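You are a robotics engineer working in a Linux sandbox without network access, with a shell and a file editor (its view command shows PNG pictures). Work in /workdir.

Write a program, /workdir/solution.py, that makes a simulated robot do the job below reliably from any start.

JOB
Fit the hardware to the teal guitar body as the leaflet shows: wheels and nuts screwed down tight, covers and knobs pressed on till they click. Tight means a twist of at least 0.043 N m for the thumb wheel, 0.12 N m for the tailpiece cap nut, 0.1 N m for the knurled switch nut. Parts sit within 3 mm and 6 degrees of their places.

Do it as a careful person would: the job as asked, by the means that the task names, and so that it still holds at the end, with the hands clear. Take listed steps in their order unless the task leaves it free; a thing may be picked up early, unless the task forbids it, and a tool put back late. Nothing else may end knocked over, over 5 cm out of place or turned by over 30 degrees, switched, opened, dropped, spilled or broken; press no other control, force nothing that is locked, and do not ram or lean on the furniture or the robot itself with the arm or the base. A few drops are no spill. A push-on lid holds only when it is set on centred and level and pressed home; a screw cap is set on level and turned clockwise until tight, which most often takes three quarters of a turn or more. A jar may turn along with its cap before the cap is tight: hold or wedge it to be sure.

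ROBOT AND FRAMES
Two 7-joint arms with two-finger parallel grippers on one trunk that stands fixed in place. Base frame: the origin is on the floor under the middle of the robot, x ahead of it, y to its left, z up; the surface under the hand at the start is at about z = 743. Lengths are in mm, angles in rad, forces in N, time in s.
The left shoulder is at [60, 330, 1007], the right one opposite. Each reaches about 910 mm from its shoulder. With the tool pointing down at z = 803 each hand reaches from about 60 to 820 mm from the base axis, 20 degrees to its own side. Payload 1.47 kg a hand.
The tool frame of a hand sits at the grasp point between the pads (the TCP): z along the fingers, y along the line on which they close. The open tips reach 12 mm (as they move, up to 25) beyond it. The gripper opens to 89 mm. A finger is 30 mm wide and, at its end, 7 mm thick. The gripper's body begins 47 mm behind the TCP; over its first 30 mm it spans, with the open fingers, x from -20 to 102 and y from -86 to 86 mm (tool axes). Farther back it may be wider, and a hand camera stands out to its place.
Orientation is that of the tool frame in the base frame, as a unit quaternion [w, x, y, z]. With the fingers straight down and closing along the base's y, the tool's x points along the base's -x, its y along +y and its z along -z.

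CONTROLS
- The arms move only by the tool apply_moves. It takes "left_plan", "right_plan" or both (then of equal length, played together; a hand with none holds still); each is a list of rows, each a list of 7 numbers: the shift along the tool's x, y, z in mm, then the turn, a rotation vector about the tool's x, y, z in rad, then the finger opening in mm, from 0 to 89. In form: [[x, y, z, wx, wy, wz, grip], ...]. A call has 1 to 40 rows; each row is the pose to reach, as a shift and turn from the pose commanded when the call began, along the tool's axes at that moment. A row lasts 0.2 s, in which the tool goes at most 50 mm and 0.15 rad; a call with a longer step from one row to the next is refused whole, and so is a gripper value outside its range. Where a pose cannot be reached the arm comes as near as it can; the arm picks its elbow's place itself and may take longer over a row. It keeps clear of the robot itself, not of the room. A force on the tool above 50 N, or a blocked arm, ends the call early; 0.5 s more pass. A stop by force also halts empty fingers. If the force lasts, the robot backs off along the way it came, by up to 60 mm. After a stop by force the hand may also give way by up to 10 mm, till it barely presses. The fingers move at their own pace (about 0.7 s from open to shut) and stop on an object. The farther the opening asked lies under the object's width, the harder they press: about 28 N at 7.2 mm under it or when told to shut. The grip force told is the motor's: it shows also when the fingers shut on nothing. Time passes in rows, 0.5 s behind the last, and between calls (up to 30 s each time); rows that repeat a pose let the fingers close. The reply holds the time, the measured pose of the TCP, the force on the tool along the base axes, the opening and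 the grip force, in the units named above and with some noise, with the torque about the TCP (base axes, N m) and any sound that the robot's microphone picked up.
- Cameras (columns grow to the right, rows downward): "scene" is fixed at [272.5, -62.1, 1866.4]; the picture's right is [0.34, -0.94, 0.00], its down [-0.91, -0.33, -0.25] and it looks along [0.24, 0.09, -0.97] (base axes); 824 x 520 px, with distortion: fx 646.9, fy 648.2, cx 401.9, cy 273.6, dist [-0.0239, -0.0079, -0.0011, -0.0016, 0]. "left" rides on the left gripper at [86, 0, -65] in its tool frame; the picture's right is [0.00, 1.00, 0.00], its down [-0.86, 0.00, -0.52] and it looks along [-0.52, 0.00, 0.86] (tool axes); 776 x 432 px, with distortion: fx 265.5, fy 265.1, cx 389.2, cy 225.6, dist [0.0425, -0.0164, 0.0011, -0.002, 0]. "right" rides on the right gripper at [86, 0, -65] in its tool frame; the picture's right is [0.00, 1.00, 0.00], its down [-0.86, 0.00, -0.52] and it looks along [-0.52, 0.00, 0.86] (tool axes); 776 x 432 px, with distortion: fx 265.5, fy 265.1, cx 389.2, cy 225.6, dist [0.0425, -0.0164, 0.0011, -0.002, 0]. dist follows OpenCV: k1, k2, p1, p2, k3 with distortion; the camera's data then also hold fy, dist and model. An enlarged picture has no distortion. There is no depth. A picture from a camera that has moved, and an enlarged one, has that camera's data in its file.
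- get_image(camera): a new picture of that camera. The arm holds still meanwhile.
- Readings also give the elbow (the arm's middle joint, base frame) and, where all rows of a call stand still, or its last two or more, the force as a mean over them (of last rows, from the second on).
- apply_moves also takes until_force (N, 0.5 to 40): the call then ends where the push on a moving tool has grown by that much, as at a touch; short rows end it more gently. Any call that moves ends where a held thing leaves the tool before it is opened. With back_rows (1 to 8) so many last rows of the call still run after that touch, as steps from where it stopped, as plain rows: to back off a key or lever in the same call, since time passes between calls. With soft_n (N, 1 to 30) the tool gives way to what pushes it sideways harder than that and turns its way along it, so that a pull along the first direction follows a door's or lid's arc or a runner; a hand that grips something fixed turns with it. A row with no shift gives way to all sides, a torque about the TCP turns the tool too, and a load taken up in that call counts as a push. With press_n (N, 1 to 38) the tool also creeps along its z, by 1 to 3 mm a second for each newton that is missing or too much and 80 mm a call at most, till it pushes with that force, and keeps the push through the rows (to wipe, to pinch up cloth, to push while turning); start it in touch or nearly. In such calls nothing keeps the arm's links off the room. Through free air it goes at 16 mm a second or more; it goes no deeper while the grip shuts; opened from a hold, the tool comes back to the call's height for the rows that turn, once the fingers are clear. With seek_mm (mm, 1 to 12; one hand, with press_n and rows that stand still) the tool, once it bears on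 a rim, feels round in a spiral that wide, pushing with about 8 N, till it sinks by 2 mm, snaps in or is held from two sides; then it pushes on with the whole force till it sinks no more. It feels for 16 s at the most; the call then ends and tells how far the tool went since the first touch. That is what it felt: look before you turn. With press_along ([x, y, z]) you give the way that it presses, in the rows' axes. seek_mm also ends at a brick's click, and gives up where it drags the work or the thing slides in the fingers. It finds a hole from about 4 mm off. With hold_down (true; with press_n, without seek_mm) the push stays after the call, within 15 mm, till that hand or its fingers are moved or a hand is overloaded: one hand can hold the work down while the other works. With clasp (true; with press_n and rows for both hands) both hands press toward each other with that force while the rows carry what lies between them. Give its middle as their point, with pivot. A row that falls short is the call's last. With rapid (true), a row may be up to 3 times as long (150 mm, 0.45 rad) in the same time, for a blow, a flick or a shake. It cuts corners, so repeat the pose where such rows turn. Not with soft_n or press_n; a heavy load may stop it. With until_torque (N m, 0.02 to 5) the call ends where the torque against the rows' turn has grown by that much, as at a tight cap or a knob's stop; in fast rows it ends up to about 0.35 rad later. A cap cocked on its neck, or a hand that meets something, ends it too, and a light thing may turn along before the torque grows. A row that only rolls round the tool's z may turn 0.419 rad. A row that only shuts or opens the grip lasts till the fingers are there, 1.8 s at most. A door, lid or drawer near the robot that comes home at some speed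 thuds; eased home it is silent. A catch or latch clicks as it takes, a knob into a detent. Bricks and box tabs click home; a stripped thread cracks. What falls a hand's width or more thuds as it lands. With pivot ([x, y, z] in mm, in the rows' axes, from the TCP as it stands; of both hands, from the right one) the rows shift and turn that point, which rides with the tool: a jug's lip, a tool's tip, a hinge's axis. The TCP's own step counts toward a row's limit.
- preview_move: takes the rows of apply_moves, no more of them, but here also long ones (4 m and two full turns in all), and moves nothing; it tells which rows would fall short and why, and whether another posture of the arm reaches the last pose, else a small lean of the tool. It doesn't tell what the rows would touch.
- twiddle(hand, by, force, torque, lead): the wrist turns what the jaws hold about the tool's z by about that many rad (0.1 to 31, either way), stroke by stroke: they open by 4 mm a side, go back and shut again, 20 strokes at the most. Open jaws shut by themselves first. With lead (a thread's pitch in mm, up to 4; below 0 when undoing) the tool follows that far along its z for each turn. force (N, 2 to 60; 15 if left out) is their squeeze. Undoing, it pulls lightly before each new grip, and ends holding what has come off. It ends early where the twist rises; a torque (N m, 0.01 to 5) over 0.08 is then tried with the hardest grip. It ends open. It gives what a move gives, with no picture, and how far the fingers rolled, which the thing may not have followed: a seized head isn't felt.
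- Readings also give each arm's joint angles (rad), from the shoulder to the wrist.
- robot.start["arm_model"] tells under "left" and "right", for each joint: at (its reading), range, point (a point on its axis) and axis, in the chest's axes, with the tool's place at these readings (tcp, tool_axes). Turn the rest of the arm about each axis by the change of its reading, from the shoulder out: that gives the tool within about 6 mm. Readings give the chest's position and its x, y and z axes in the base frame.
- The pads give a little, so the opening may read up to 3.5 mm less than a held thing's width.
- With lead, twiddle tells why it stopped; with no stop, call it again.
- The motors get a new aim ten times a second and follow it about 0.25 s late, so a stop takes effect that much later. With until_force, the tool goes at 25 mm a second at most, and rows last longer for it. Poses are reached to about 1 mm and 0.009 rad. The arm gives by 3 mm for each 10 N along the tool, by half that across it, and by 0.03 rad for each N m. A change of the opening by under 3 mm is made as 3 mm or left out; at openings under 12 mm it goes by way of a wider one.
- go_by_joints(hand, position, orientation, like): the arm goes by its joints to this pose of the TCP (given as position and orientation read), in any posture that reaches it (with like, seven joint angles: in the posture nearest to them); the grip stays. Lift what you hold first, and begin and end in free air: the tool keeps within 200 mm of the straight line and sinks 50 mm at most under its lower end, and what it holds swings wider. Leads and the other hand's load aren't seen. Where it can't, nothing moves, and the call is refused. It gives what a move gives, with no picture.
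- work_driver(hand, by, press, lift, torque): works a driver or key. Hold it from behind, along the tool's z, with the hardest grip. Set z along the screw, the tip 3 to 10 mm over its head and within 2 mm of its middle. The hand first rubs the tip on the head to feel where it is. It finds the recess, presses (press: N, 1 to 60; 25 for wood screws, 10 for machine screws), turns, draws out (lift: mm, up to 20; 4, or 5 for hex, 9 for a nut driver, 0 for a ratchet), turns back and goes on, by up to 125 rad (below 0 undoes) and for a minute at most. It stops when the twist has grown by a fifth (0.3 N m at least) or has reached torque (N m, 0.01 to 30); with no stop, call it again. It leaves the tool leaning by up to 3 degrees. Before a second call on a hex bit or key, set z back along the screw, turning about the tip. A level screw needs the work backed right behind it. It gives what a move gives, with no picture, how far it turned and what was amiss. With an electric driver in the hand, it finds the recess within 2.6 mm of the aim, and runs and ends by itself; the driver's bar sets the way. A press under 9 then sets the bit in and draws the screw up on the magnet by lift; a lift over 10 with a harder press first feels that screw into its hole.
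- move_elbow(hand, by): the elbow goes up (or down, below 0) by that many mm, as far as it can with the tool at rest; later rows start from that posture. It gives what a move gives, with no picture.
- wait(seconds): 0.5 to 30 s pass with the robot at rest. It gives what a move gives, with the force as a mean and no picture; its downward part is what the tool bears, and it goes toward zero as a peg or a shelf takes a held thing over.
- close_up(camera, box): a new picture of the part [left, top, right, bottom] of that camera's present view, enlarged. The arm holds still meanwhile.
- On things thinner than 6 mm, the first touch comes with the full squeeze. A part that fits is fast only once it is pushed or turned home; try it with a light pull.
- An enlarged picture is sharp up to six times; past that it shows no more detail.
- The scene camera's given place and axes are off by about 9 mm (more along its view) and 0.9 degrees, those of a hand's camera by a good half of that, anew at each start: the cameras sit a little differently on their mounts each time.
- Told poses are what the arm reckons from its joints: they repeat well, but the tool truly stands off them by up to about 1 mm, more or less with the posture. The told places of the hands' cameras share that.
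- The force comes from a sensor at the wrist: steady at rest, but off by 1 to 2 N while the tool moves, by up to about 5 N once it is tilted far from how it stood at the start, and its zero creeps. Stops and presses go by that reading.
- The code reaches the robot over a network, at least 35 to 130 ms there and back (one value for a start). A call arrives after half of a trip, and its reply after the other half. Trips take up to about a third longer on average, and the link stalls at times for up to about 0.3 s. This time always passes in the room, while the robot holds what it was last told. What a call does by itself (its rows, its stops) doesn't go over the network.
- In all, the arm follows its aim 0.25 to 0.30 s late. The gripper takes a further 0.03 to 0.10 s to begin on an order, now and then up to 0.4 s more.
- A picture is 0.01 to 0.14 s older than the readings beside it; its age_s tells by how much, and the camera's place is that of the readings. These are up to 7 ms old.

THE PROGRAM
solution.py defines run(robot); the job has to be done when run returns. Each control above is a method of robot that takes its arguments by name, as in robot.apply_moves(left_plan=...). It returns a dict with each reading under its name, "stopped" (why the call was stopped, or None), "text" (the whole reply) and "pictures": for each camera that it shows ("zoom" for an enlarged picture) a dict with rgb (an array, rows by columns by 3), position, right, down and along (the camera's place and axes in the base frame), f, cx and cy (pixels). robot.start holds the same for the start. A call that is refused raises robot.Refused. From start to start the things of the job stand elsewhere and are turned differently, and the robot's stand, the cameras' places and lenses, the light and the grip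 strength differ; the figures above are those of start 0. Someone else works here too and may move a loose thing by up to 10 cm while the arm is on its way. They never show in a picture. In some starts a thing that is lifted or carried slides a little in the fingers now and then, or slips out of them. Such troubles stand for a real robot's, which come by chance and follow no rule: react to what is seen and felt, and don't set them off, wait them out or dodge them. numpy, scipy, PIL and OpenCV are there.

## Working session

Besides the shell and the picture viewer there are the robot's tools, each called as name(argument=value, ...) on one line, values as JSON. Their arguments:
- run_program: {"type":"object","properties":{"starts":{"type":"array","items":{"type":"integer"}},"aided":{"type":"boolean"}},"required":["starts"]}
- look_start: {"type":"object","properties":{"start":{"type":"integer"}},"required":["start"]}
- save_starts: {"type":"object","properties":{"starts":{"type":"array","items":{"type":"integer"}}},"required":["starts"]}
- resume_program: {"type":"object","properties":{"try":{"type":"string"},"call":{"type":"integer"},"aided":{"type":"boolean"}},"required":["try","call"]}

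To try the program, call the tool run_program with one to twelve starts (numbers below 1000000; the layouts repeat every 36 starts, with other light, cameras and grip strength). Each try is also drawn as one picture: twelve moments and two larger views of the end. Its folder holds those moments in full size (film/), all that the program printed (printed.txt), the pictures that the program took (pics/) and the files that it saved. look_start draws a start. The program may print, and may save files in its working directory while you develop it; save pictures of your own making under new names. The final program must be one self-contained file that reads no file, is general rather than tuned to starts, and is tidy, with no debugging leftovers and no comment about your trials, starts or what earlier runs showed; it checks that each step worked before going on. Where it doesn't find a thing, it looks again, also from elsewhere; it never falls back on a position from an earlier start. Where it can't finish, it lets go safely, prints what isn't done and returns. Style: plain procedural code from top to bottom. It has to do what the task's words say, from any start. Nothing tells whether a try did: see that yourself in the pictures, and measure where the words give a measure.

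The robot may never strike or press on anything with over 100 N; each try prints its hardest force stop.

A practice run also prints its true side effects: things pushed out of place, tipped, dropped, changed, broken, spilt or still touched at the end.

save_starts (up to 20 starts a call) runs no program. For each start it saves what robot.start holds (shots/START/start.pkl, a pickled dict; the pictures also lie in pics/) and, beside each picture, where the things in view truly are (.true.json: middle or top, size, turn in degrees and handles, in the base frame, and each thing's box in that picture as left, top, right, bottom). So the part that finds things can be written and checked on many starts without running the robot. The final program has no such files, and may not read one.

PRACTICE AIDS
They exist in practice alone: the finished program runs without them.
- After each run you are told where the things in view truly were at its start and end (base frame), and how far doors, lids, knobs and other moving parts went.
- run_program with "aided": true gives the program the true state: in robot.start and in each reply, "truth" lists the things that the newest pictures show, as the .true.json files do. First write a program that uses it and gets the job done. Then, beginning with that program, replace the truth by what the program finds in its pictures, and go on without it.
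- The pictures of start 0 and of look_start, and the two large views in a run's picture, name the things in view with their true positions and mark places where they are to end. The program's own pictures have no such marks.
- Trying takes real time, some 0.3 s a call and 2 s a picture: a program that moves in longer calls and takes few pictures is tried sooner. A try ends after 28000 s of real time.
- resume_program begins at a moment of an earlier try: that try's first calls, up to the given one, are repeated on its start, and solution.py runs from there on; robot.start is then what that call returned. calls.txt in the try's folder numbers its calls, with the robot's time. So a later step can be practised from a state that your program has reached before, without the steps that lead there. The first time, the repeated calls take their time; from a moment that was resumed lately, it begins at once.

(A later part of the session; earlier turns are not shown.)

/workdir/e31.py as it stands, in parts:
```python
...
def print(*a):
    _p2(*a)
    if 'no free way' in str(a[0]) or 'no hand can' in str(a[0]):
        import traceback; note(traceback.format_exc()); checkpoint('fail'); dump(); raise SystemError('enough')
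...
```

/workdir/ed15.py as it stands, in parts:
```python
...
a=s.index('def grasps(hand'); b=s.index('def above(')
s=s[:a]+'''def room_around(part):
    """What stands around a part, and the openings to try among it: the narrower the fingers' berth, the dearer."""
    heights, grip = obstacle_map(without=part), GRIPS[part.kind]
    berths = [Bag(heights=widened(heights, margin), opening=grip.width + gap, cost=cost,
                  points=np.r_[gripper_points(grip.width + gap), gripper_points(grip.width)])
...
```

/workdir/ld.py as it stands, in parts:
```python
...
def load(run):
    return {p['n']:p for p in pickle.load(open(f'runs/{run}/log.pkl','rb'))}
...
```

run_program(starts=[358,346,355,324,328,333,335,339,343,348,351,354])

```text
start 358: the program ran to its end; ended at 1626 s after 804 calls; force stops 0; side effects: none; picture: runs/054_start358/film.png
truly, at the start (base frame, mm): saddle bridge middle [689.0, 217.0, 746.0], turned 23.0 degrees; tailpiece middle [469.0, 365.0, 746.0], turned -148.0 degrees; switch ring middle [621.0, 237.0, 756.0], turned -90.0 degrees; soapbar pickup middle [472.0, -391.0, 751.0], turned -142.0 degrees; soapbar pickup middle [612.0, -393.0, 751.0], turned -77.0 degrees; knurled switch nut middle [621.0, 187.0, 756.0], turned -90.0 degrees; soapbar cover middle [710.0, 359.0, 747.0], turned 86.0 degrees; thumb wheel middle [542.0, 308.0, 743.0], turned 174.0 degrees; tailpiece cap nut middle [484.0, 265.0, 747.0], turned 122.0 degrees; soapbar cover middle [750.0, -399.0, 747.0], turned 129.0 degrees; thumb wheel middle [623.0, 149.0, 743.0], turned -139.0 degrees; tailpiece cap nut middle [798.0, 163.0, 747.0], turned -80.0 degrees; gold knob middle [595.0, 311.0, 747.0], turned -81.0 degrees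; black knob middle [448.0, 199.0, 747.0], turned 51.0 degrees; gold knob middle [469.0, 148.0, 747.0], turned -132.0 degrees; black knob middle [854.0, 190.0, 747.0], turned 20.0 degrees
truly, at the end (base frame, mm): saddle bridge middle [590.0, -67.0, 799.0], turned 90.0 degrees; tailpiece middle [590.0, -15.0, 794.0], turned -90.0 degrees; switch ring middle [672.0, -214.0, 786.0], turned -120.0 degrees; soapbar pickup middle [590.0, -210.0, 786.0], turned -90.0 degrees; soapbar pickup middle [590.0, -121.0, 786.0], turned -90.0 degrees; knurled switch nut middle [672.0, -214.0, 790.0], turned -111.0 degrees; soapbar cover middle [590.0, -121.0, 793.0], turned 90.0 degrees; thumb wheel middle [553.0, -67.0, 789.0], turned 144.0 degrees; tailpiece cap nut middle [549.0, -15.0, 800.0], turned 76.0 degrees; soapbar cover middle [590.0, -210.0, 793.0], turned 90.0 degrees; tailpiece cap nut middle [631.0, -15.0, 800.0], turned -123.0 degrees; gold knob middle [483.0, 28.0, 794.0], turned -119.0 degrees; black knob middle [472.0, -21.0, 794.0], turned 17.0 degrees; gold knob middle [485.0, -70.0, 794.0], turned -146.0 degrees; black knob middle [518.0, 66.0, 794.0], turned 12.0 degrees
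the thumb wheel has slipped out of the fingers
the left hand was stopped on its way: stopped in row 10 (left hand): the held thing left the tool; the commanded pose is now the measured one
the black knob has slipped out of the fingers
All the hardware is fitted.

start 346: the program ran to its end; ended at 1679 s after 787 calls; force stops 0; side effects: none; picture: runs/054_start346/film.png
truly, at the start (base frame, mm): saddle bridge middle [457.0, 455.0, 746.0], turned -54.0 degrees; tailpiece middle [872.0, 265.0, 746.0], turned -12.0 degrees; switch ring middle [521.0, 287.0, 756.0], turned -90.0 degrees; soapbar pickup middle [400.0, -338.0, 751.0], turned -70.0 degrees; soapbar pickup middle [531.0, -348.0, 751.0], turned -85.0 degrees; knurled switch nut middle [521.0, 237.0, 756.0], turned -90.0 degrees; soapbar cover middle [623.0, 332.0, 747.0], turned -156.0 degrees; thumb wheel middle [663.0, 259.0, 743.0], turned -176.0 degrees; tailpiece cap nut middle [681.0, 323.0, 747.0], turned -175.0 degrees; soapbar cover middle [786.0, -321.0, 747.0], turned -100.0 degrees; thumb wheel middle [348.0, 250.0, 743.0], turned -128.0 degrees; tailpiece cap nut middle [453.0, 197.0, 747.0], turned -10.0 degrees; gold knob middle [528.0, 385.0, 747.0], turned -135.0 degrees; black knob middle [293.0, 149.0, 747.0], turned 50.0 degrees; gold knob middle [611.0, 240.0, 747.0], turned -30.0 degrees; black knob middle [361.0, 347.0, 747.0], turned -93.0 degrees
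truly, at the end (base frame, mm): saddle bridge middle [490.0, -18.0, 799.0], turned -90.0 degrees; tailpiece middle [491.0, 34.0, 794.0], turned -90.0 degrees; switch ring middle [572.0, -164.0, 786.0], turned -123.0 degrees; soapbar pickup middle [490.0, -161.0, 786.0], turned -90.0 degrees; soapbar pickup middle [490.0, -70.0, 786.0], turned -90.0 degrees; knurled switch nut middle [572.0, -165.0, 790.0], turned -128.0 degrees; soapbar cover middle [490.0, -161.0, 793.0], turned -90.0 degrees; thumb wheel middle [527.0, -18.0, 789.0], turned 153.0 degrees; tailpiece cap nut middle [531.0, 34.0, 800.0], turned 173.0 degrees; soapbar cover middle [490.0, -70.0, 793.0], turned -90.0 degrees; thumb wheel middle [453.0, -17.0, 789.0], turned -142.0 degrees; tailpiece cap nut middle [449.0, 35.0, 800.0], turned -69.0 degrees; gold knob middle [383.0, 78.0, 794.0], turned -180.0 degrees; black knob middle [372.0, 29.0, 794.0], turned 30.0 degrees; gold knob middle [385.0, -20.0, 794.0], turned -76.0 degrees; black knob middle [418.0, 116.0, 794.0], turned -136.0 degrees
the tailpiece is not where it was
the cap nut is not where it was
All the hardware is fitted.

start 355: the program ran to its end; ended at 1590 s after 744 calls; force stops 0; side effects: none; picture: runs/054_start355/film.png
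truly, at the start (base frame, mm): saddle bridge middle [582.0, 314.0, 746.0], turned 3.0 degrees; tailpiece middle [541.0, 470.0, 746.0], turned 176.0 degrees; switch ring middle [517.0, 337.0, 756.0], turned -94.0 degrees; soapbar pickup middle [360.0, -298.0, 751.0], turned -82.0 degrees; soapbar pickup middle [512.0, -271.0, 751.0], turned -93.0 degrees; knurled switch nut middle [514.0, 287.0, 756.0], turned -94.0 degrees; soapbar cover middle [824.0, 310.0, 747.0], turned -167.0 degrees; thumb wheel middle [652.0, 407.0, 743.0], turned -95.0 degrees; tailpiece cap nut middle [624.0, 263.0, 747.0], turned 85.0 degrees; soapbar cover middle [618.0, -282.0, 747.0], turned -153.0 degrees; thumb wheel middle [716.0, 278.0, 743.0], turned -1.0 degrees; tailpiece cap nut middle [378.0, 378.0, 747.0], turned 5.0 degrees; gold knob middle [430.0, 449.0, 747.0], turned 159.0 degrees; black knob middle [493.0, 420.0, 747.0], turned 56.0 degrees; gold knob middle [335.0, 449.0, 747.0], turned -134.0 degrees; black knob middle [631.0, 340.0, 747.0], turned -4.0 degrees
truly, at the end (base frame, mm): saddle bridge middle [490.0, 33.0, 799.0], turned -90.0 degrees; tailpiece middle [491.0, 85.0, 794.0], turned 90.0 degrees; switch ring middle [572.0, -114.0, 786.0], turned -109.0 degrees; soapbar pickup middle [490.0, -20.0, 786.0], turned -90.0 degrees; soapbar pickup middle [490.0, -110.0, 786.0], turned -90.0 degrees; knurled switch nut middle [572.0, -114.0, 790.0], turned -131.0 degrees; soapbar cover middle [490.0, -110.0, 793.0], turned 90.0 degrees; thumb wheel middle [453.0, 33.0, 789.0], turned -138.0 degrees; tailpiece cap nut middle [531.0, 85.0, 800.0], turned 57.0 degrees; soapbar cover middle [490.0, -20.0, 793.0], turned -90.0 degrees; thumb wheel middle [527.0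, 33.0, 789.0], turned -38.0 degrees; tailpiece cap nut middle [449.0, 85.0, 800.0], turned -50.0 degrees; gold knob middle [385.0, 30.0, 794.0], turned 99.0 degrees; black knob middle [418.0, 166.0, 794.0], turned 27.0 degrees; gold knob middle [383.0, 128.0, 794.0], turned 166.0 degrees; black knob middle [372.0, 79.0, 794.0], turned -47.0 degrees
the saddle bridge is not where it was
All the hardware is fitted.

start 324: the program ran to its end; ended at 1474 s after 661 calls; force stops 0; side effects: none; picture: runs/054_start324/film.png
truly, at the start (base frame, mm): saddle bridge middle [675.0, 356.0, 746.0], turned -106.0 degrees; tailpiece middle [629.0, 266.0, 746.0], turned -143.0 degrees; switch ring middle [543.0, 283.0, 756.0], turned -97.0 degrees; soapbar pickup middle [354.0, -321.0, 751.0], turned -94.0 degrees; soapbar pickup middle [491.0, -335.0, 751.0], turned -102.0 degrees; knurled switch nut middle [537.0, 233.0, 756.0], turned -97.0 degrees; soapbar cover middle [557.0, 380.0, 747.0], turned -77.0 degrees; thumb wheel middle [697.0, 200.0, 743.0], turned 56.0 degrees; tailpiece cap nut middle [391.0, 240.0, 747.0], turned 169.0 degrees; soapbar cover middle [678.0, -356.0, 747.0], turned -79.0 degrees; thumb wheel middle [297.0, -65.0, 743.0], turned -63.0 degrees; tailpiece cap nut middle [759.0, 183.0, 747.0], turned 177.0 degrees; gold knob middle [434.0, 370.0, 747.0], turned 65.0 degrees; black knob middle [383.0, 291.0, 747.0], turned -74.0 degrees; gold knob middle [333.0, 271.0, 747.0], turned -149.0 degrees; black knob middle [322.0, 335.0, 747.0], turned 23.0 degrees
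truly, at the end (base frame, mm): saddle bridge middle [490.0, -17.0, 799.0], turned -90.0 degrees; tailpiece middle [490.0, 34.0, 794.0], turned -90.0 degrees; switch ring middle [571.0, -164.0, 786.0], turned -129.0 degrees; soapbar pickup middle [490.0, -71.0, 786.0], turned -90.0 degrees; soapbar pickup middle [490.0, -160.0, 786.0], turned -90.0 degrees; knurled switch nut middle [571.0, -165.0, 790.0], turned -105.0 degrees; soapbar cover middle [490.0, -71.0, 793.0], turned -90.0 degrees; thumb wheel middle [527.0, -17.0, 789.0], turned 26.0 degrees; tailpiece cap nut middle [449.0, 35.0, 800.0], turned 141.0 degrees; soapbar cover middle [490.0, -160.0, 793.0], turned -90.0 degrees; thumb wheel middle [453.0, -17.0, 789.0], turned -22.0 degrees; tailpiece cap nut middle [531.0, 35.0, 800.0], turned 31.0 degrees; gold knob middle [385.0, -20.0, 794.0], turned 0.0 degrees; black knob middle [372.0, 29.0, 794.0], turned -88.0 degrees; gold knob middle [383.0, 78.0, 794.0], turned -163.0 degrees; black knob middle [418.0, 116.0, 794.0], turned -29.0 degrees
All the hardware is fitted.

start 328: the program ran to its end; ended at 1504 s after 741 calls; force stops 0; side effects: none; picture: runs/054_start328/film.png
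truly, at the start (base frame, mm): saddle bridge middle [729.0, 242.0, 746.0], turned -158.0 degrees; tailpiece middle [446.0, 340.0, 746.0], turned 93.0 degrees; switch ring middle [571.0, 237.0, 756.0], turned -90.0 degrees; soapbar pickup middle [388.0, -395.0, 751.0], turned 126.0 degrees; soapbar pickup middle [543.0, -378.0, 751.0], turned -98.0 degrees; knurled switch nut middle [571.0, 187.0, 756.0], turned -90.0 degrees; soapbar cover middle [645.0, 373.0, 747.0], turned 1.0 degrees; thumb wheel middle [508.0, 143.0, 743.0], turned -97.0 degrees; tailpiece cap nut middle [439.0, 188.0, 747.0], turned -117.0 degrees; soapbar cover middle [673.0, -394.0, 747.0], turned -58.0 degrees; thumb wheel middle [677.0, 197.0, 743.0], turned -143.0 degrees; tailpiece cap nut middle [441.0, 381.0, 747.0], turned 47.0 degrees; gold knob middle [438.0, 291.0, 747.0], turned 130.0 degrees; black knob middle [347.0, -41.0, 747.0], turned 18.0 degrees; gold knob middle [393.0, 217.0, 747.0], turned 144.0 degrees; black knob middle [373.0, 285.0, 747.0], turned -150.0 degrees
truly, at the end (base frame, mm): saddle bridge middle [540.0, -67.0, 799.0], turned -90.0 degrees; tailpiece middle [540.0, -16.0, 794.0], turned 90.0 degrees; switch ring middle [622.0, -215.0, 786.0], turned -121.0 degrees; soapbar pickup middle [540.0, -121.0, 786.0], turned 90.0 degrees; soapbar pickup middle [540.0, -210.0, 786.0], turned -90.0 degrees; knurled switch nut middle [622.0, -214.0, 790.0], turned -82.0 degrees; soapbar cover middle [540.0, -121.0, 793.0], turned -90.0 degrees; thumb wheel middle [577.0, -67.0, 789.0], turned -157.0 degrees; tailpiece cap nut middle [581.0, -15.0, 800.0], turned -161.0 degrees; soapbar cover middle [540.0, -210.0, 793.0], turned -90.0 degrees; thumb wheel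 middle [503.0, -67.0, 789.0], turned -168.0 degrees; tailpiece cap nut middle [499.0, -15.0, 800.0], turned -12.0 degrees; gold knob middle [435.0, -70.0, 794.0], turned 86.0 degrees; black knob middle [468.0, 66.0, 794.0], turned 17.0 degrees; gold knob middle [433.0, 28.0, 794.0], turned 122.0 degrees; black knob middle [422.0, -21.0, 794.0], turned -164.0 degrees
All the hardware is fitted.

start 333: the program ran to its end; ended at 1531 s after 669 calls; force stops 0; side effects: none; picture: runs/054_start333/film.png
truly, at the start (base frame, mm): saddle bridge middle [636.0, 358.0, 746.0], turned 180.0 degrees; tailpiece middle [694.0, 247.0, 746.0], turned 12.0 degrees; switch ring middle [521.0, 337.0, 756.0], turned -90.0 degrees; soapbar pickup middle [362.0, -293.0, 751.0], turned -99.0 degrees; soapbar pickup middle [476.0, -286.0, 751.0], turned -164.0 degrees; knurled switch nut middle [521.0, 287.0, 756.0], turned -90.0 degrees; soapbar cover middle [786.0, 390.0, 747.0], turned 41.0 degrees; thumb wheel middle [326.0, 272.0, 743.0], turned -66.0 degrees; tailpiece cap nut middle [551.0, 429.0, 747.0], turned 0.0 degrees; soapbar cover middle [651.0, -275.0, 747.0], turned -93.0 degrees; thumb wheel middle [699.0, 97.0, 743.0], turned 151.0 degrees; tailpiece cap nut middle [393.0, 308.0, 747.0], turned -127.0 degrees; gold knob middle [583.0, 383.0, 747.0], turned -54.0 degrees; black knob middle [424.0, 398.0, 747.0], turned -95.0 degrees; gold knob middle [376.0, 405.0, 747.0], turned -105.0 degrees; black knob middle [481.0, 435.0, 747.0], turned -162.0 degrees
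truly, at the end (base frame, mm): saddle bridge middle [490.0, 33.0, 799.0], turned 90.0 degrees; tailpiece middle [491.0, 84.0, 794.0], turned -90.0 degrees; switch ring middle [572.0, -114.0, 786.0], turned -129.0 degrees; soapbar pickup middle [490.0, -110.0, 786.0], turned -90.0 degrees; soapbar pickup middle [491.0, -21.0, 786.0], turned -90.0 degrees; knurled switch nut middle [572.0, -114.0, 790.0], turned -136.0 degrees; soapbar cover middle [491.0, -21.0, 793.0], turned 90.0 degrees; thumb wheel middle [527.0, 33.0, 789.0], turned -81.0 degrees; tailpiece cap nut middle [531.0, 85.0, 800.0], turned -41.0 degrees; soapbar cover middle [490.0, -110.0, 793.0], turned -90.0 degrees; thumb wheel middle [453.0, 33.0, 789.0], turned 105.0 degrees; tailpiece cap nut middle [449.0, 85.0, 800.0], turned -166.0 degrees; gold knob middle [383.0, 128.0, 794.0], turned -92.0 degrees; black knob middle [418.0, 166.0, 794.0], turned -110.0 degrees; gold knob middle [385.0, 30.0, 794.0], turned -151.0 degrees; black knob middle [372.0, 79.0, 794.0], turned 151.0 degrees
the pickup is not where it was
All the hardware is fitted.

start 335: the program ran to its end; ended at 1589 s after 704 calls; force stops 0; side effects: none; picture: runs/054_start335/film.png
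truly, at the start (base frame, mm): saddle bridge middle [631.0, 236.0, 746.0], turned 169.0 degrees; tailpiece middle [556.0, 232.0, 746.0], turned 20.0 degrees; switch ring middle [459.0, 242.0, 756.0], turned -102.0 degrees; soapbar pickup middle [312.0, -381.0, 751.0], turned 79.0 degrees; soapbar pickup middle [418.0, -397.0, 751.0], turned -131.0 degrees; knurled switch nut middle [449.0, 193.0, 756.0], turned -102.0 degrees; soapbar cover middle [644.0, 125.0, 747.0], turned -173.0 degrees; thumb wheel middle [393.0, 353.0, 743.0], turned 16.0 degrees; tailpiece cap nut middle [434.0, 148.0, 747.0], turned 92.0 degrees; soapbar cover middle [726.0, -347.0, 747.0], turned 62.0 degrees; thumb wheel middle [244.0, -82.0, 743.0], turned 81.0 degrees; tailpiece cap nut middle [749.0, 194.0, 747.0], turned -8.0 degrees; gold knob middle [340.0, 352.0, 747.0], turned 69.0 degrees; black knob middle [244.0, 71.0, 747.0], turned 114.0 degrees; gold knob middle [569.0, 363.0, 747.0], turned 74.0 degrees; black knob middle [308.0, 252.0, 747.0], turned 133.0 degrees
truly, at the end (base frame, mm): saddle bridge middle [439.0, -68.0, 799.0], turned 89.0 degrees; tailpiece middle [440.0, -16.0, 794.0], turned 90.0 degrees; switch ring middle [520.0, -215.0, 786.0], turned -87.0 degrees; soapbar pickup middle [439.0, -211.0, 786.0], turned 90.0 degrees; soapbar pickup middle [439.0, -121.0, 786.0], turned -90.0 degrees; knurled switch nut middle [520.0, -215.0, 790.0], turned -150.0 degrees; soapbar cover middle [439.0, -211.0, 793.0], turned -90.0 degrees; thumb wheel middle [476.0, -68.0, 789.0], turned -38.0 degrees; tailpiece cap nut middle [480.0, -16.0, 800.0], turned 37.0 degrees; soapbar cover middle [439.0, -121.0, 793.0], turned 90.0 degrees; thumb wheel middle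 [402.0, -68.0, 789.0], turned 111.0 degrees; tailpiece cap nut middle [398.0, -16.0, 800.0], turned -114.0 degrees; gold knob middle [334.0, -70.0, 794.0], turned -52.0 degrees; black knob middle [321.0, -21.0, 794.0], turned 103.0 degrees; gold knob middle [332.0, 28.0, 794.0], turned 12.0 degrees; black knob middle [367.0, 66.0, 794.0], turned 116.0 degrees
All the hardware is fitted.

start 339: the program ran to its end; ended at 1585 s after 752 calls; force stops 0; side effects: none; picture: runs/054_start339/film.png
truly, at the start (base frame, mm): saddle bridge middle [729.0, 229.0, 746.0], turned -171.0 degrees; tailpiece middle [680.0, 370.0, 746.0], turned -6.0 degrees; switch ring middle [531.0, 339.0, 756.0], turned -85.0 degrees; soapbar pickup middle [396.0, -278.0, 752.0], turned 169.0 degrees; soapbar pickup middle [496.0, -275.0, 751.0], turned -96.0 degrees; knurled switch nut middle [536.0, 289.0, 756.0], turned -85.0 degrees; soapbar cover middle [767.0, 366.0, 747.0], turned 171.0 degrees; thumb wheel middle [621.0, 403.0, 743.0], turned 32.0 degrees; tailpiece cap nut middle [770.0, 226.0, 747.0], turned -96.0 degrees; soapbar cover middle [645.0, -283.0, 747.0], turned 26.0 degrees; thumb wheel middle [367.0, 339.0, 743.0], turned 54.0 degrees; tailpiece cap nut middle [359.0, 297.0, 747.0], turned 146.0 degrees; gold knob middle [299.0, 78.0, 747.0], turned 92.0 degrees; black knob middle [297.0, 234.0, 747.0], turned -53.0 degrees; gold knob middle [455.0, 406.0, 747.0], turned 63.0 degrees; black knob middle [445.0, 464.0, 747.0], turned 59.0 degrees
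truly, at the end (base frame, mm): saddle bridge middle [490.0, 33.0, 799.0], turned 90.0 degrees; tailpiece middle [490.0, 85.0, 794.0], turned -90.0 degrees; switch ring middle [572.0, -115.0, 786.0], turned -115.0 degrees; soapbar pickup middle [491.0, -21.0, 786.0], turned 90.0 degrees; soapbar pickup middle [490.0, -110.0, 786.0], turned -90.0 degrees; knurled switch nut middle [572.0, -114.0, 790.0], turned -128.0 degrees; soapbar cover middle [491.0, -21.0, 793.0], turned 90.0 degrees; thumb wheel middle [527.0, 33.0, 789.0], turned -13.0 degrees; tailpiece cap nut middle [449.0, 85.0, 800.0], turned -141.0 degrees; soapbar cover middle [490.0, -110.0, 793.0], turned 90.0 degrees; thumb wheel middle [453.0, 33.0, 789.0], turned -5.0 degrees; tailpiece cap nut middle [531.0, 85.0, 800.0], turned 115.0 degrees; gold knob middle [385.0, 30.0, 794.0], turned 120.0 degrees; black knob middle [372.0, 79.0, 794.0], turned -53.0 degrees; gold knob middle [383.0, 128.0, 794.0], turned 15.0 degrees; black knob middle [418.0, 166.0, 794.0], turned 16.0 degrees
the right hand was stopped on its way: stopped in row 6 (right hand): the held thing left the tool; the commanded pose is now the measured one
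the pickup has slipped out of the fingers
All the hardware is fitted.

start 343: the program ran to its end; ended at 1582 s after 723 calls; force stops 0; side effects: none; picture: runs/054_start343/film.png
truly, at the start (base frame, mm): saddle bridge middle [464.0, 299.0, 746.0], turned -81.0 degrees; tailpiece middle [679.0, 218.0, 746.0], turned 12.0 degrees; switch ring middle [571.0, 237.0, 756.0], turned -90.0 degrees; soapbar pickup middle [422.0, -410.0, 751.0], turned 103.0 degrees; soapbar pickup middle [526.0, -391.0, 751.0], turned -90.0 degrees; knurled switch nut middle [571.0, 187.0, 756.0], turned -90.0 degrees; soapbar cover middle [578.0, 321.0, 747.0], turned -119.0 degrees; thumb wheel middle [729.0, 14.0, 743.0], turned 90.0 degrees; tailpiece cap nut middle [477.0, 211.0, 755.0], turned -42.0 degrees; soapbar cover middle [791.0, -306.0, 747.0], turned 95.0 degrees; thumb wheel middle [731.0, 221.0, 743.0], turned -2.0 degrees; tailpiece cap nut middle [423.0, 209.0, 747.0], turned 44.0 degrees; gold knob middle [345.0, 107.0, 747.0], turned 67.0 degrees; black knob middle [353.0, 238.0, 747.0], turned 128.0 degrees; gold knob middle [377.0, 170.0, 747.0], turned -81.0 degrees; black knob middle [627.0, 245.0, 747.0], turned -163.0 degrees
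truly, at the end (base frame, mm): saddle bridge middle [538.0, -67.0, 799.0], turned -91.0 degrees; tailpiece middle [539.0, -16.0, 794.0], turned -91.0 degrees; switch ring middle [619.0, -216.0, 786.0], turned -121.0 degrees; soapbar pickup middle [538.0, -211.0, 786.0], turned 89.0 degrees; soapbar pickup middle [538.0, -120.0, 786.0], turned -91.0 degrees; knurled switch nut middle [619.0, -215.0, 790.0], turned -127.0 degrees; soapbar cover middle [538.0, -211.0, 793.0], turned -91.0 degrees; thumb wheel middle [501.0, -67.0, 789.0], turned 63.0 degrees; tailpiece cap nut middle [580.0, -16.0, 800.0], turned -114.0 degrees; soapbar cover middle [538.0, -120.0, 793.0], turned 89.0 degrees; thumb wheel middle [575.0, -68.0, 789.0], turned 143.0 degrees; tailpiece cap nut middle [498.0, -15.0, 800.0], turned 15.0 degrees; gold knob middle [432.0, 28.0, 794.0], turned 58.0 degrees; black knob middle [468.0, 66.0, 794.0], turned 112.0 degrees; gold knob middle [433.0, -70.0, 794.0], turned -118.0 degrees; black knob middle [421.0, -21.0, 794.0], turned 166.0 degrees
the cap nut is not where it was
the switch nut has slipped out of the fingers
All the hardware is fitted.

start 348: the program ran to its end; ended at 1645 s after 754 calls; force stops 0; side effects: none; picture: runs/054_start348/film.png
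truly, at the start (base frame, mm): saddle bridge middle [882.0, 306.0, 746.0], turned 57.0 degrees; tailpiece middle [682.0, 314.0, 746.0], turned 7.0 degrees; switch ring middle [622.0, 349.0, 756.0], turned -90.0 degrees; soapbar pickup middle [417.0, -297.0, 751.0], turned 86.0 degrees; soapbar pickup middle [590.0, -280.0, 751.0], turned 1.0 degrees; knurled switch nut middle [622.0, 299.0, 756.0], turned -90.0 degrees; soapbar cover middle [752.0, 347.0, 747.0], turned 20.0 degrees; thumb wheel middle [522.0, 479.0, 743.0], turned 30.0 degrees; tailpiece cap nut middle [466.0, 265.0, 747.0], turned 119.0 degrees; soapbar cover middle [692.0, -287.0, 747.0], turned -113.0 degrees; thumb wheel middle [788.0, 232.0, 743.0], turned -164.0 degrees; tailpiece cap nut middle [525.0, 296.0, 755.0], turned 69.0 degrees; gold knob middle [395.0, 419.0, 747.0], turned -95.0 degrees; black knob middle [505.0, 433.0, 747.0], turned -135.0 degrees; gold knob middle [344.0, 135.0, 747.0], turned 76.0 degrees; black knob middle [376.0, 364.0, 747.0], turned -29.0 degrees
truly, at the end (base frame, mm): saddle bridge middle [540.0, 33.0, 799.0], turned 90.0 degrees; tailpiece middle [541.0, 84.0, 794.0], turned -90.0 degrees; switch ring middle [622.0, -114.0, 786.0], turned -133.0 degrees; soapbar pickup middle [541.0, -20.0, 786.0], turned 90.0 degrees; soapbar pickup middle [540.0, -110.0, 786.0], turned -90.0 degrees; knurled switch nut middle [622.0, -114.0, 790.0], turned -90.0 degrees; soapbar cover middle [540.0, -110.0, 793.0], turned -90.0 degrees; thumb wheel middle [577.0, 33.0, 789.0], turned -20.0 degrees; tailpiece cap nut middle [499.0, 85.0, 800.0], turned 93.0 degrees; soapbar cover middle [541.0, -20.0, 793.0], turned -90.0 degrees; thumb wheel middle [503.0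, 33.0, 789.0], turned 58.0 degrees; tailpiece cap nut middle [581.0, 85.0, 800.0], turned 41.0 degrees; gold knob middle [435.0, 30.0, 794.0], turned -161.0 degrees; black knob middle [422.0, 79.0, 794.0], turned -179.0 degrees; gold knob middle [433.0, 128.0, 794.0], turned 92.0 degrees; black knob middle [468.0, 166.0, 794.0], turned -61.0 degrees
the left hand has no free way
the left hand has no free way
the cover is not where it was
All the hardware is fitted.

start 351: the program ran to its end; ended at 1770 s after 858 calls; force stops 0; side effects: none; picture: runs/054_start351/film.png
truly, at the start (base frame, mm): saddle bridge middle [541.0, 309.0, 746.0], turned 3.0 degrees; tailpiece middle [619.0, 305.0, 746.0], turned -159.0 degrees; switch ring middle [466.0, 293.0, 756.0], turned -89.0 degrees; soapbar pickup middle [303.0, -345.0, 751.0], turned -93.0 degrees; soapbar pickup middle [446.0, -336.0, 751.0], turned -30.0 degrees; knurled switch nut middle [467.0, 243.0, 756.0], turned -89.0 degrees; soapbar cover middle [722.0, 331.0, 747.0], turned -14.0 degrees; thumb wheel middle [361.0, 430.0, 743.0], turned 85.0 degrees; tailpiece cap nut middle [412.0, 422.0, 747.0], turned -123.0 degrees; soapbar cover middle [677.0, -310.0, 747.0], turned -14.0 degrees; thumb wheel middle [269.0, 238.0, 743.0], turned -132.0 degrees; tailpiece cap nut middle [772.0, 237.0, 747.0], turned -141.0 degrees; gold knob middle [303.0, 285.0, 747.0], turned 179.0 degrees; black knob middle [243.0, 110.0, 747.0], turned 162.0 degrees; gold knob middle [330.0, 233.0, 747.0], turned -53.0 degrees; black knob middle [337.0, 369.0, 747.0], turned -179.0 degrees
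truly, at the end (base frame, mm): saddle bridge middle [440.0, -17.0, 799.0], turned -90.0 degrees; tailpiece middle [441.0, 35.0, 794.0], turned -90.0 degrees; switch ring middle [522.0, -164.0, 786.0], turned -134.0 degrees; soapbar pickup middle [440.0, -160.0, 786.0], turned -90.0 degrees; soapbar pickup middle [440.0, -69.0, 786.0], turned -90.0 degrees; knurled switch nut middle [522.0, -164.0, 790.0], turned -141.0 degrees; soapbar cover middle [440.0, -160.0, 793.0], turned -90.0 degrees; thumb wheel middle [403.0, -17.0, 789.0], turned 25.0 degrees; tailpiece cap nut middle [399.0, 35.0, 800.0], turned 169.0 degrees; soapbar cover middle [440.0, -69.0, 793.0], turned 90.0 degrees; thumb wheel middle [477.0, -17.0, 789.0], turned -171.0 degrees; tailpiece cap nut middle [481.0, 35.0, 800.0], turned 98.0 degrees; gold knob middle [333.0, 78.0, 794.0], turned 165.0 degrees; black knob middle [368.0, 116.0, 794.0], turned 165.0 degrees; gold knob middle [335.0, -20.0, 794.0], turned -68.0 degrees; black knob middle [322.0, 29.0, 794.0], turned 121.0 degrees
the saddle bridge is not where it was
the cap nut does not go on
the cap nut does not go on
All the hardware is fitted.

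start 354: the program ran to its end; ended at 1542 s after 701 calls; force stops 0; side effects: none; picture: runs/054_start354/film.png
truly, at the start (base frame, mm): saddle bridge middle [811.0, 186.0, 746.0], turned 79.0 degrees; tailpiece middle [608.0, 260.0, 746.0], turned 174.0 degrees; switch ring middle [521.0, 237.0, 756.0], turned -90.0 degrees; soapbar pickup middle [340.0, -371.0, 751.0], turned -89.0 degrees; soapbar pickup middle [497.0, -396.0, 751.0], turned -49.0 degrees; knurled switch nut middle [521.0, 187.0, 756.0], turned -90.0 degrees; soapbar cover middle [780.0, 278.0, 747.0], turned 28.0 degrees; thumb wheel middle [297.0, 35.0, 743.0], turned 53.0 degrees; tailpiece cap nut middle [495.0, 306.0, 747.0], turned 179.0 degrees; soapbar cover middle [602.0, -386.0, 747.0], turned -79.0 degrees; thumb wheel middle [437.0, 346.0, 743.0], turned 162.0 degrees; tailpiece cap nut middle [309.0, 285.0, 747.0], turned -38.0 degrees; gold knob middle [559.0, 317.0, 747.0], turned -25.0 degrees; black knob middle [497.0, 350.0, 747.0], turned -56.0 degrees; gold knob middle [393.0, 266.0, 747.0], turned -5.0 degrees; black knob middle [340.0, 211.0, 747.0], turned -117.0 degrees
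truly, at the end (base frame, mm): saddle bridge middle [490.0, -67.0, 799.0], turned 90.0 degrees; tailpiece middle [490.0, -16.0, 794.0], turned 90.0 degrees; switch ring middle [572.0, -214.0, 786.0], turned -103.0 degrees; soapbar pickup middle [490.0, -120.0, 786.0], turned -90.0 degrees; soapbar pickup middle [490.0, -211.0, 786.0], turned -90.0 degrees; knurled switch nut middle [572.0, -214.0, 790.0], turned -132.0 degrees; soapbar cover middle [490.0, -211.0, 793.0], turned 90.0 degrees; thumb wheel middle [453.0, -67.0, 789.0], turned 84.0 degrees; tailpiece cap nut middle [531.0, -15.0, 800.0], turned 91.0 degrees; soapbar cover middle [490.0, -120.0, 793.0], turned -90.0 degrees; thumb wheel middle [527.0, -67.0, 789.0], turned 119.0 degrees; tailpiece cap nut middle [449.0, -15.0, 800.0], turned -80.0 degrees; gold knob middle [383.0, 28.0, 794.0], turned -47.0 degrees; black knob middle [372.0, -21.0, 794.0], turned -106.0 degrees; gold knob middle [385.0, -70.0, 794.0], turned 26.0 degrees; black knob middle [418.0, 66.0, 794.0], turned -126.0 degrees
All the hardware is fitted.
```

```bash
cd /workdir; cmp solution.py old3/final_candidate_3.py && cmp solution.py runs/054_start358/solution.py && echo same; sed -n '/^# The leaflet.s steps/,/^# ------/p' p1.py; ls runs/054_start358/film; grep -c twiddle runs/054_start*/calls.txt
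python - <<'E'
import glob,json,cv2,numpy as np
fs=sorted(glob.glob('runs/054_start358/pics/*_zoom.json'),key=lambda f:int(f.split('/')[-1].split('_')[0]))
out=[]
for f in fs:
    d=json.load(open(f)); p=np.array(d['position']); a=np.array(d['along']); t=(790-p[2])/a[2]; q=p+t*a
    if np.hypot(q[0]-627,q[1]+67)<14 or np.hypot(q[0]-590,q[1]+67)<14: out.append(f)
print([f.split('/')[-1] for f in out])
ims=[cv2.resize(cv2.imread(f.replace('.json','.png')),(582,324)) for f in out[-6:]]
while len(ims)<6: ims.append(np.zeros((324,582,3),np.uint8))
cv2.imwrite('tmp/w358.png',np.vstack([np.hstack(ims[i:i+2]) for i in (0,2,4)]))
E
```

```text
same
# The leaflet's steps. Three heights of the part's underside above the body go with each: where the part meets its
# seat, under which the seat has taken it, and at home. A thread's floor is the least height at which the finger tips
# begin a turn; its torque leaves a margin over what counts as tight.
STEPS = [
    *steps("thumb wheel", POSTS, 19, 6, 0.4, thread=Bag(lead=0.7, turns=5, torque=0.11, floor=2.3)),
    *steps("saddle bridge", [(0, 53)], 19, 10, 7.7),
    *steps("tailpiece", [(0, 105)], 16, 4.5, 2.5),
    *steps("cap nut", STUDS, 16, 16.8, 7.2, thread=Bag(lead=1.25, turns=7, torque=0.18, floor=16.6)),
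    *steps("switch ring", [SWITCH], 30, 7.5, 0.2),
    *steps("switch nut", [SWITCH], 30, 9.5, 1.7, thread=Bag(lead=1, turns=6, torque=0.16, floor=3.6)),
    *steps("pickup", CAVITIES, 0, -7.5, -9.6),
    *steps("cover", CAVITIES, 13, 7, 0.3, clicks=True),
    *[step for kind, at in zip(("black knob", "gold knob") * 2, POTS)
      for step in steps(kind, [at], 11.6, 6, 2.3, clicks=True)],
]

MAT = Bag(length=343, width=469, height=3, shape=mark(oblong(343, 469), 3, spacing=8))
BOARD = Bag(length=118, width=98, height=8, shape=mark(oblong(118, 98), 8, spacing=3))
PEGS = [(x, y) for x in (-42, -4.3, 4.3, 42) for y in (-26.3, 26.3)]
LEAFLET = Bag(width=423, height=301, lean=0.51)


# ---------------------------------------------------------------- the gripper
00_0s.png
01_42s.png
02_79s.png
03_142s.png
04_199s.png
05_314s.png
06_475s.png
07_684s.png
08_954s.png
09_1235s.png
10_1442s.png
11_1626s.png
runs/054_start324/calls.txt:26
runs/054_start328/calls.txt:26
runs/054_start333/calls.txt:27
runs/054_start335/calls.txt:27
runs/054_start339/calls.txt:26
runs/054_start343/calls.txt:26
runs/054_start346/calls.txt:28
runs/054_start348/calls.txt:27
runs/054_start351/calls.txt:26
runs/054_start354/calls.txt:26
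runs/054_start355/calls.txt:26
runs/054_start358/calls.txt:27
['015_zoom.json', '141_zoom.json', '301_zoom.json', '303_zoom.json', '314_zoom.json', '356_zoom.json']
```

View /workdir/runs/054_start358/film.png

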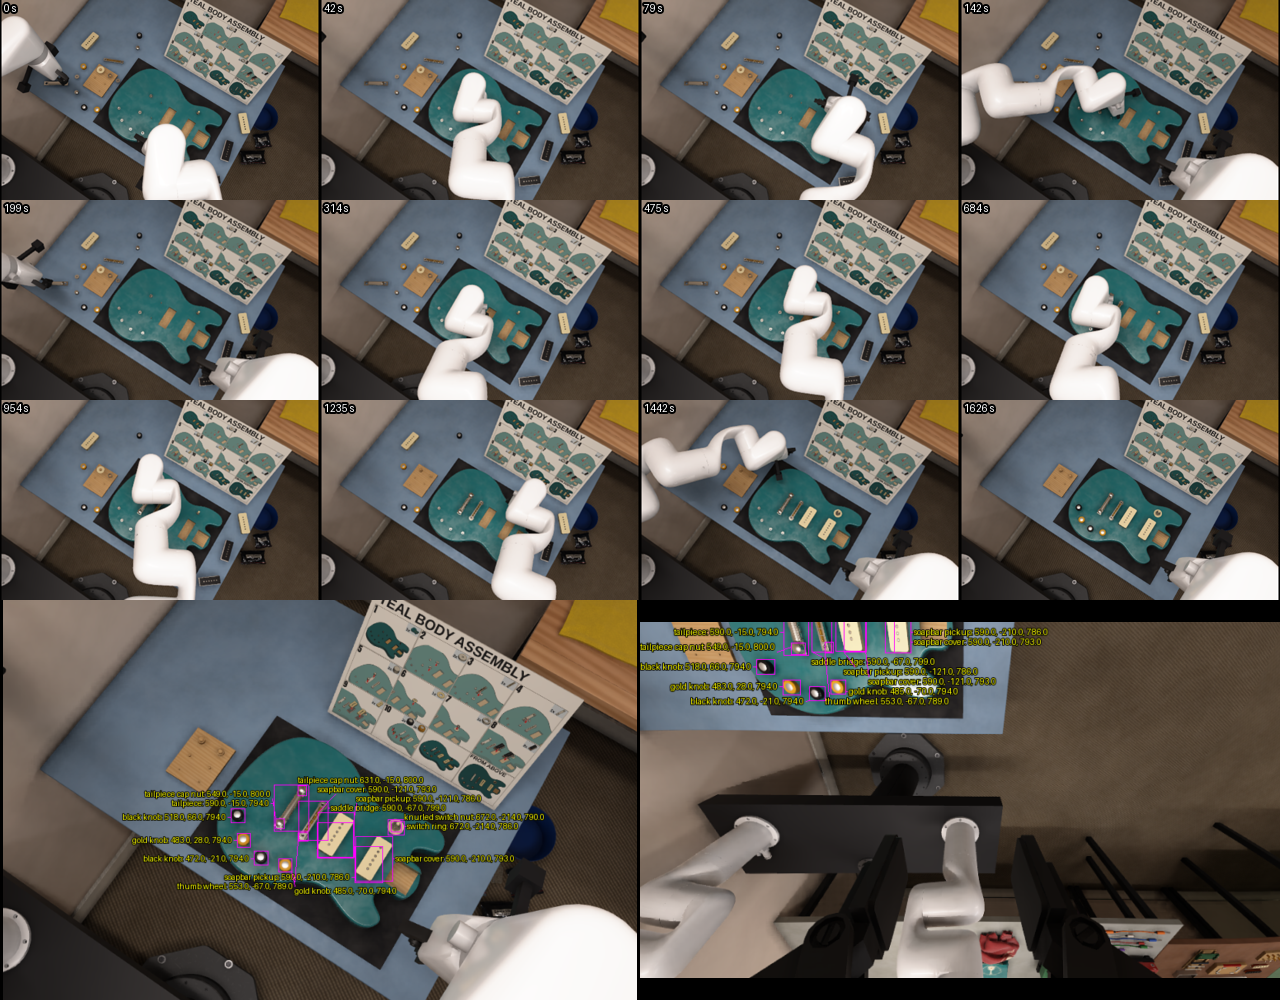

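View /workdir/tmp/w358.png

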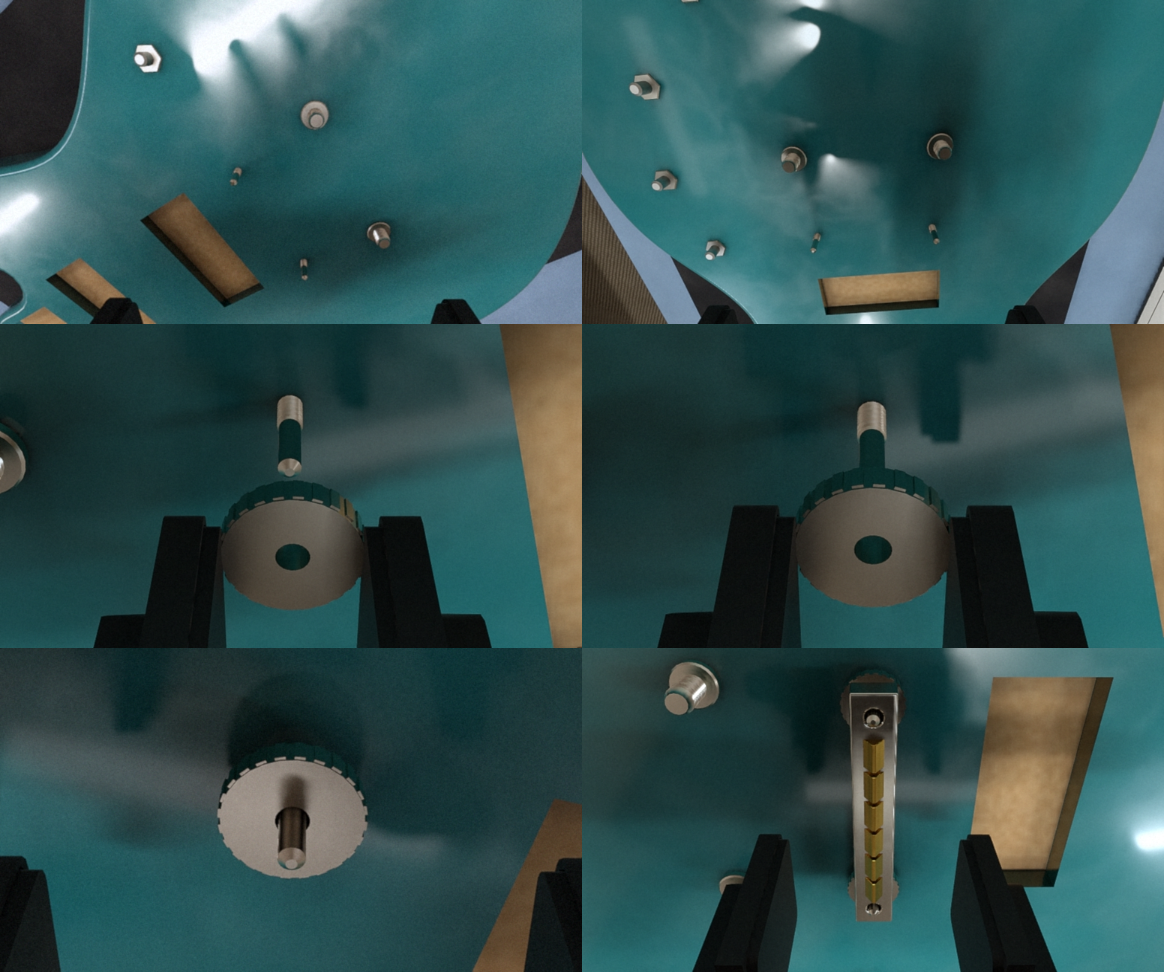

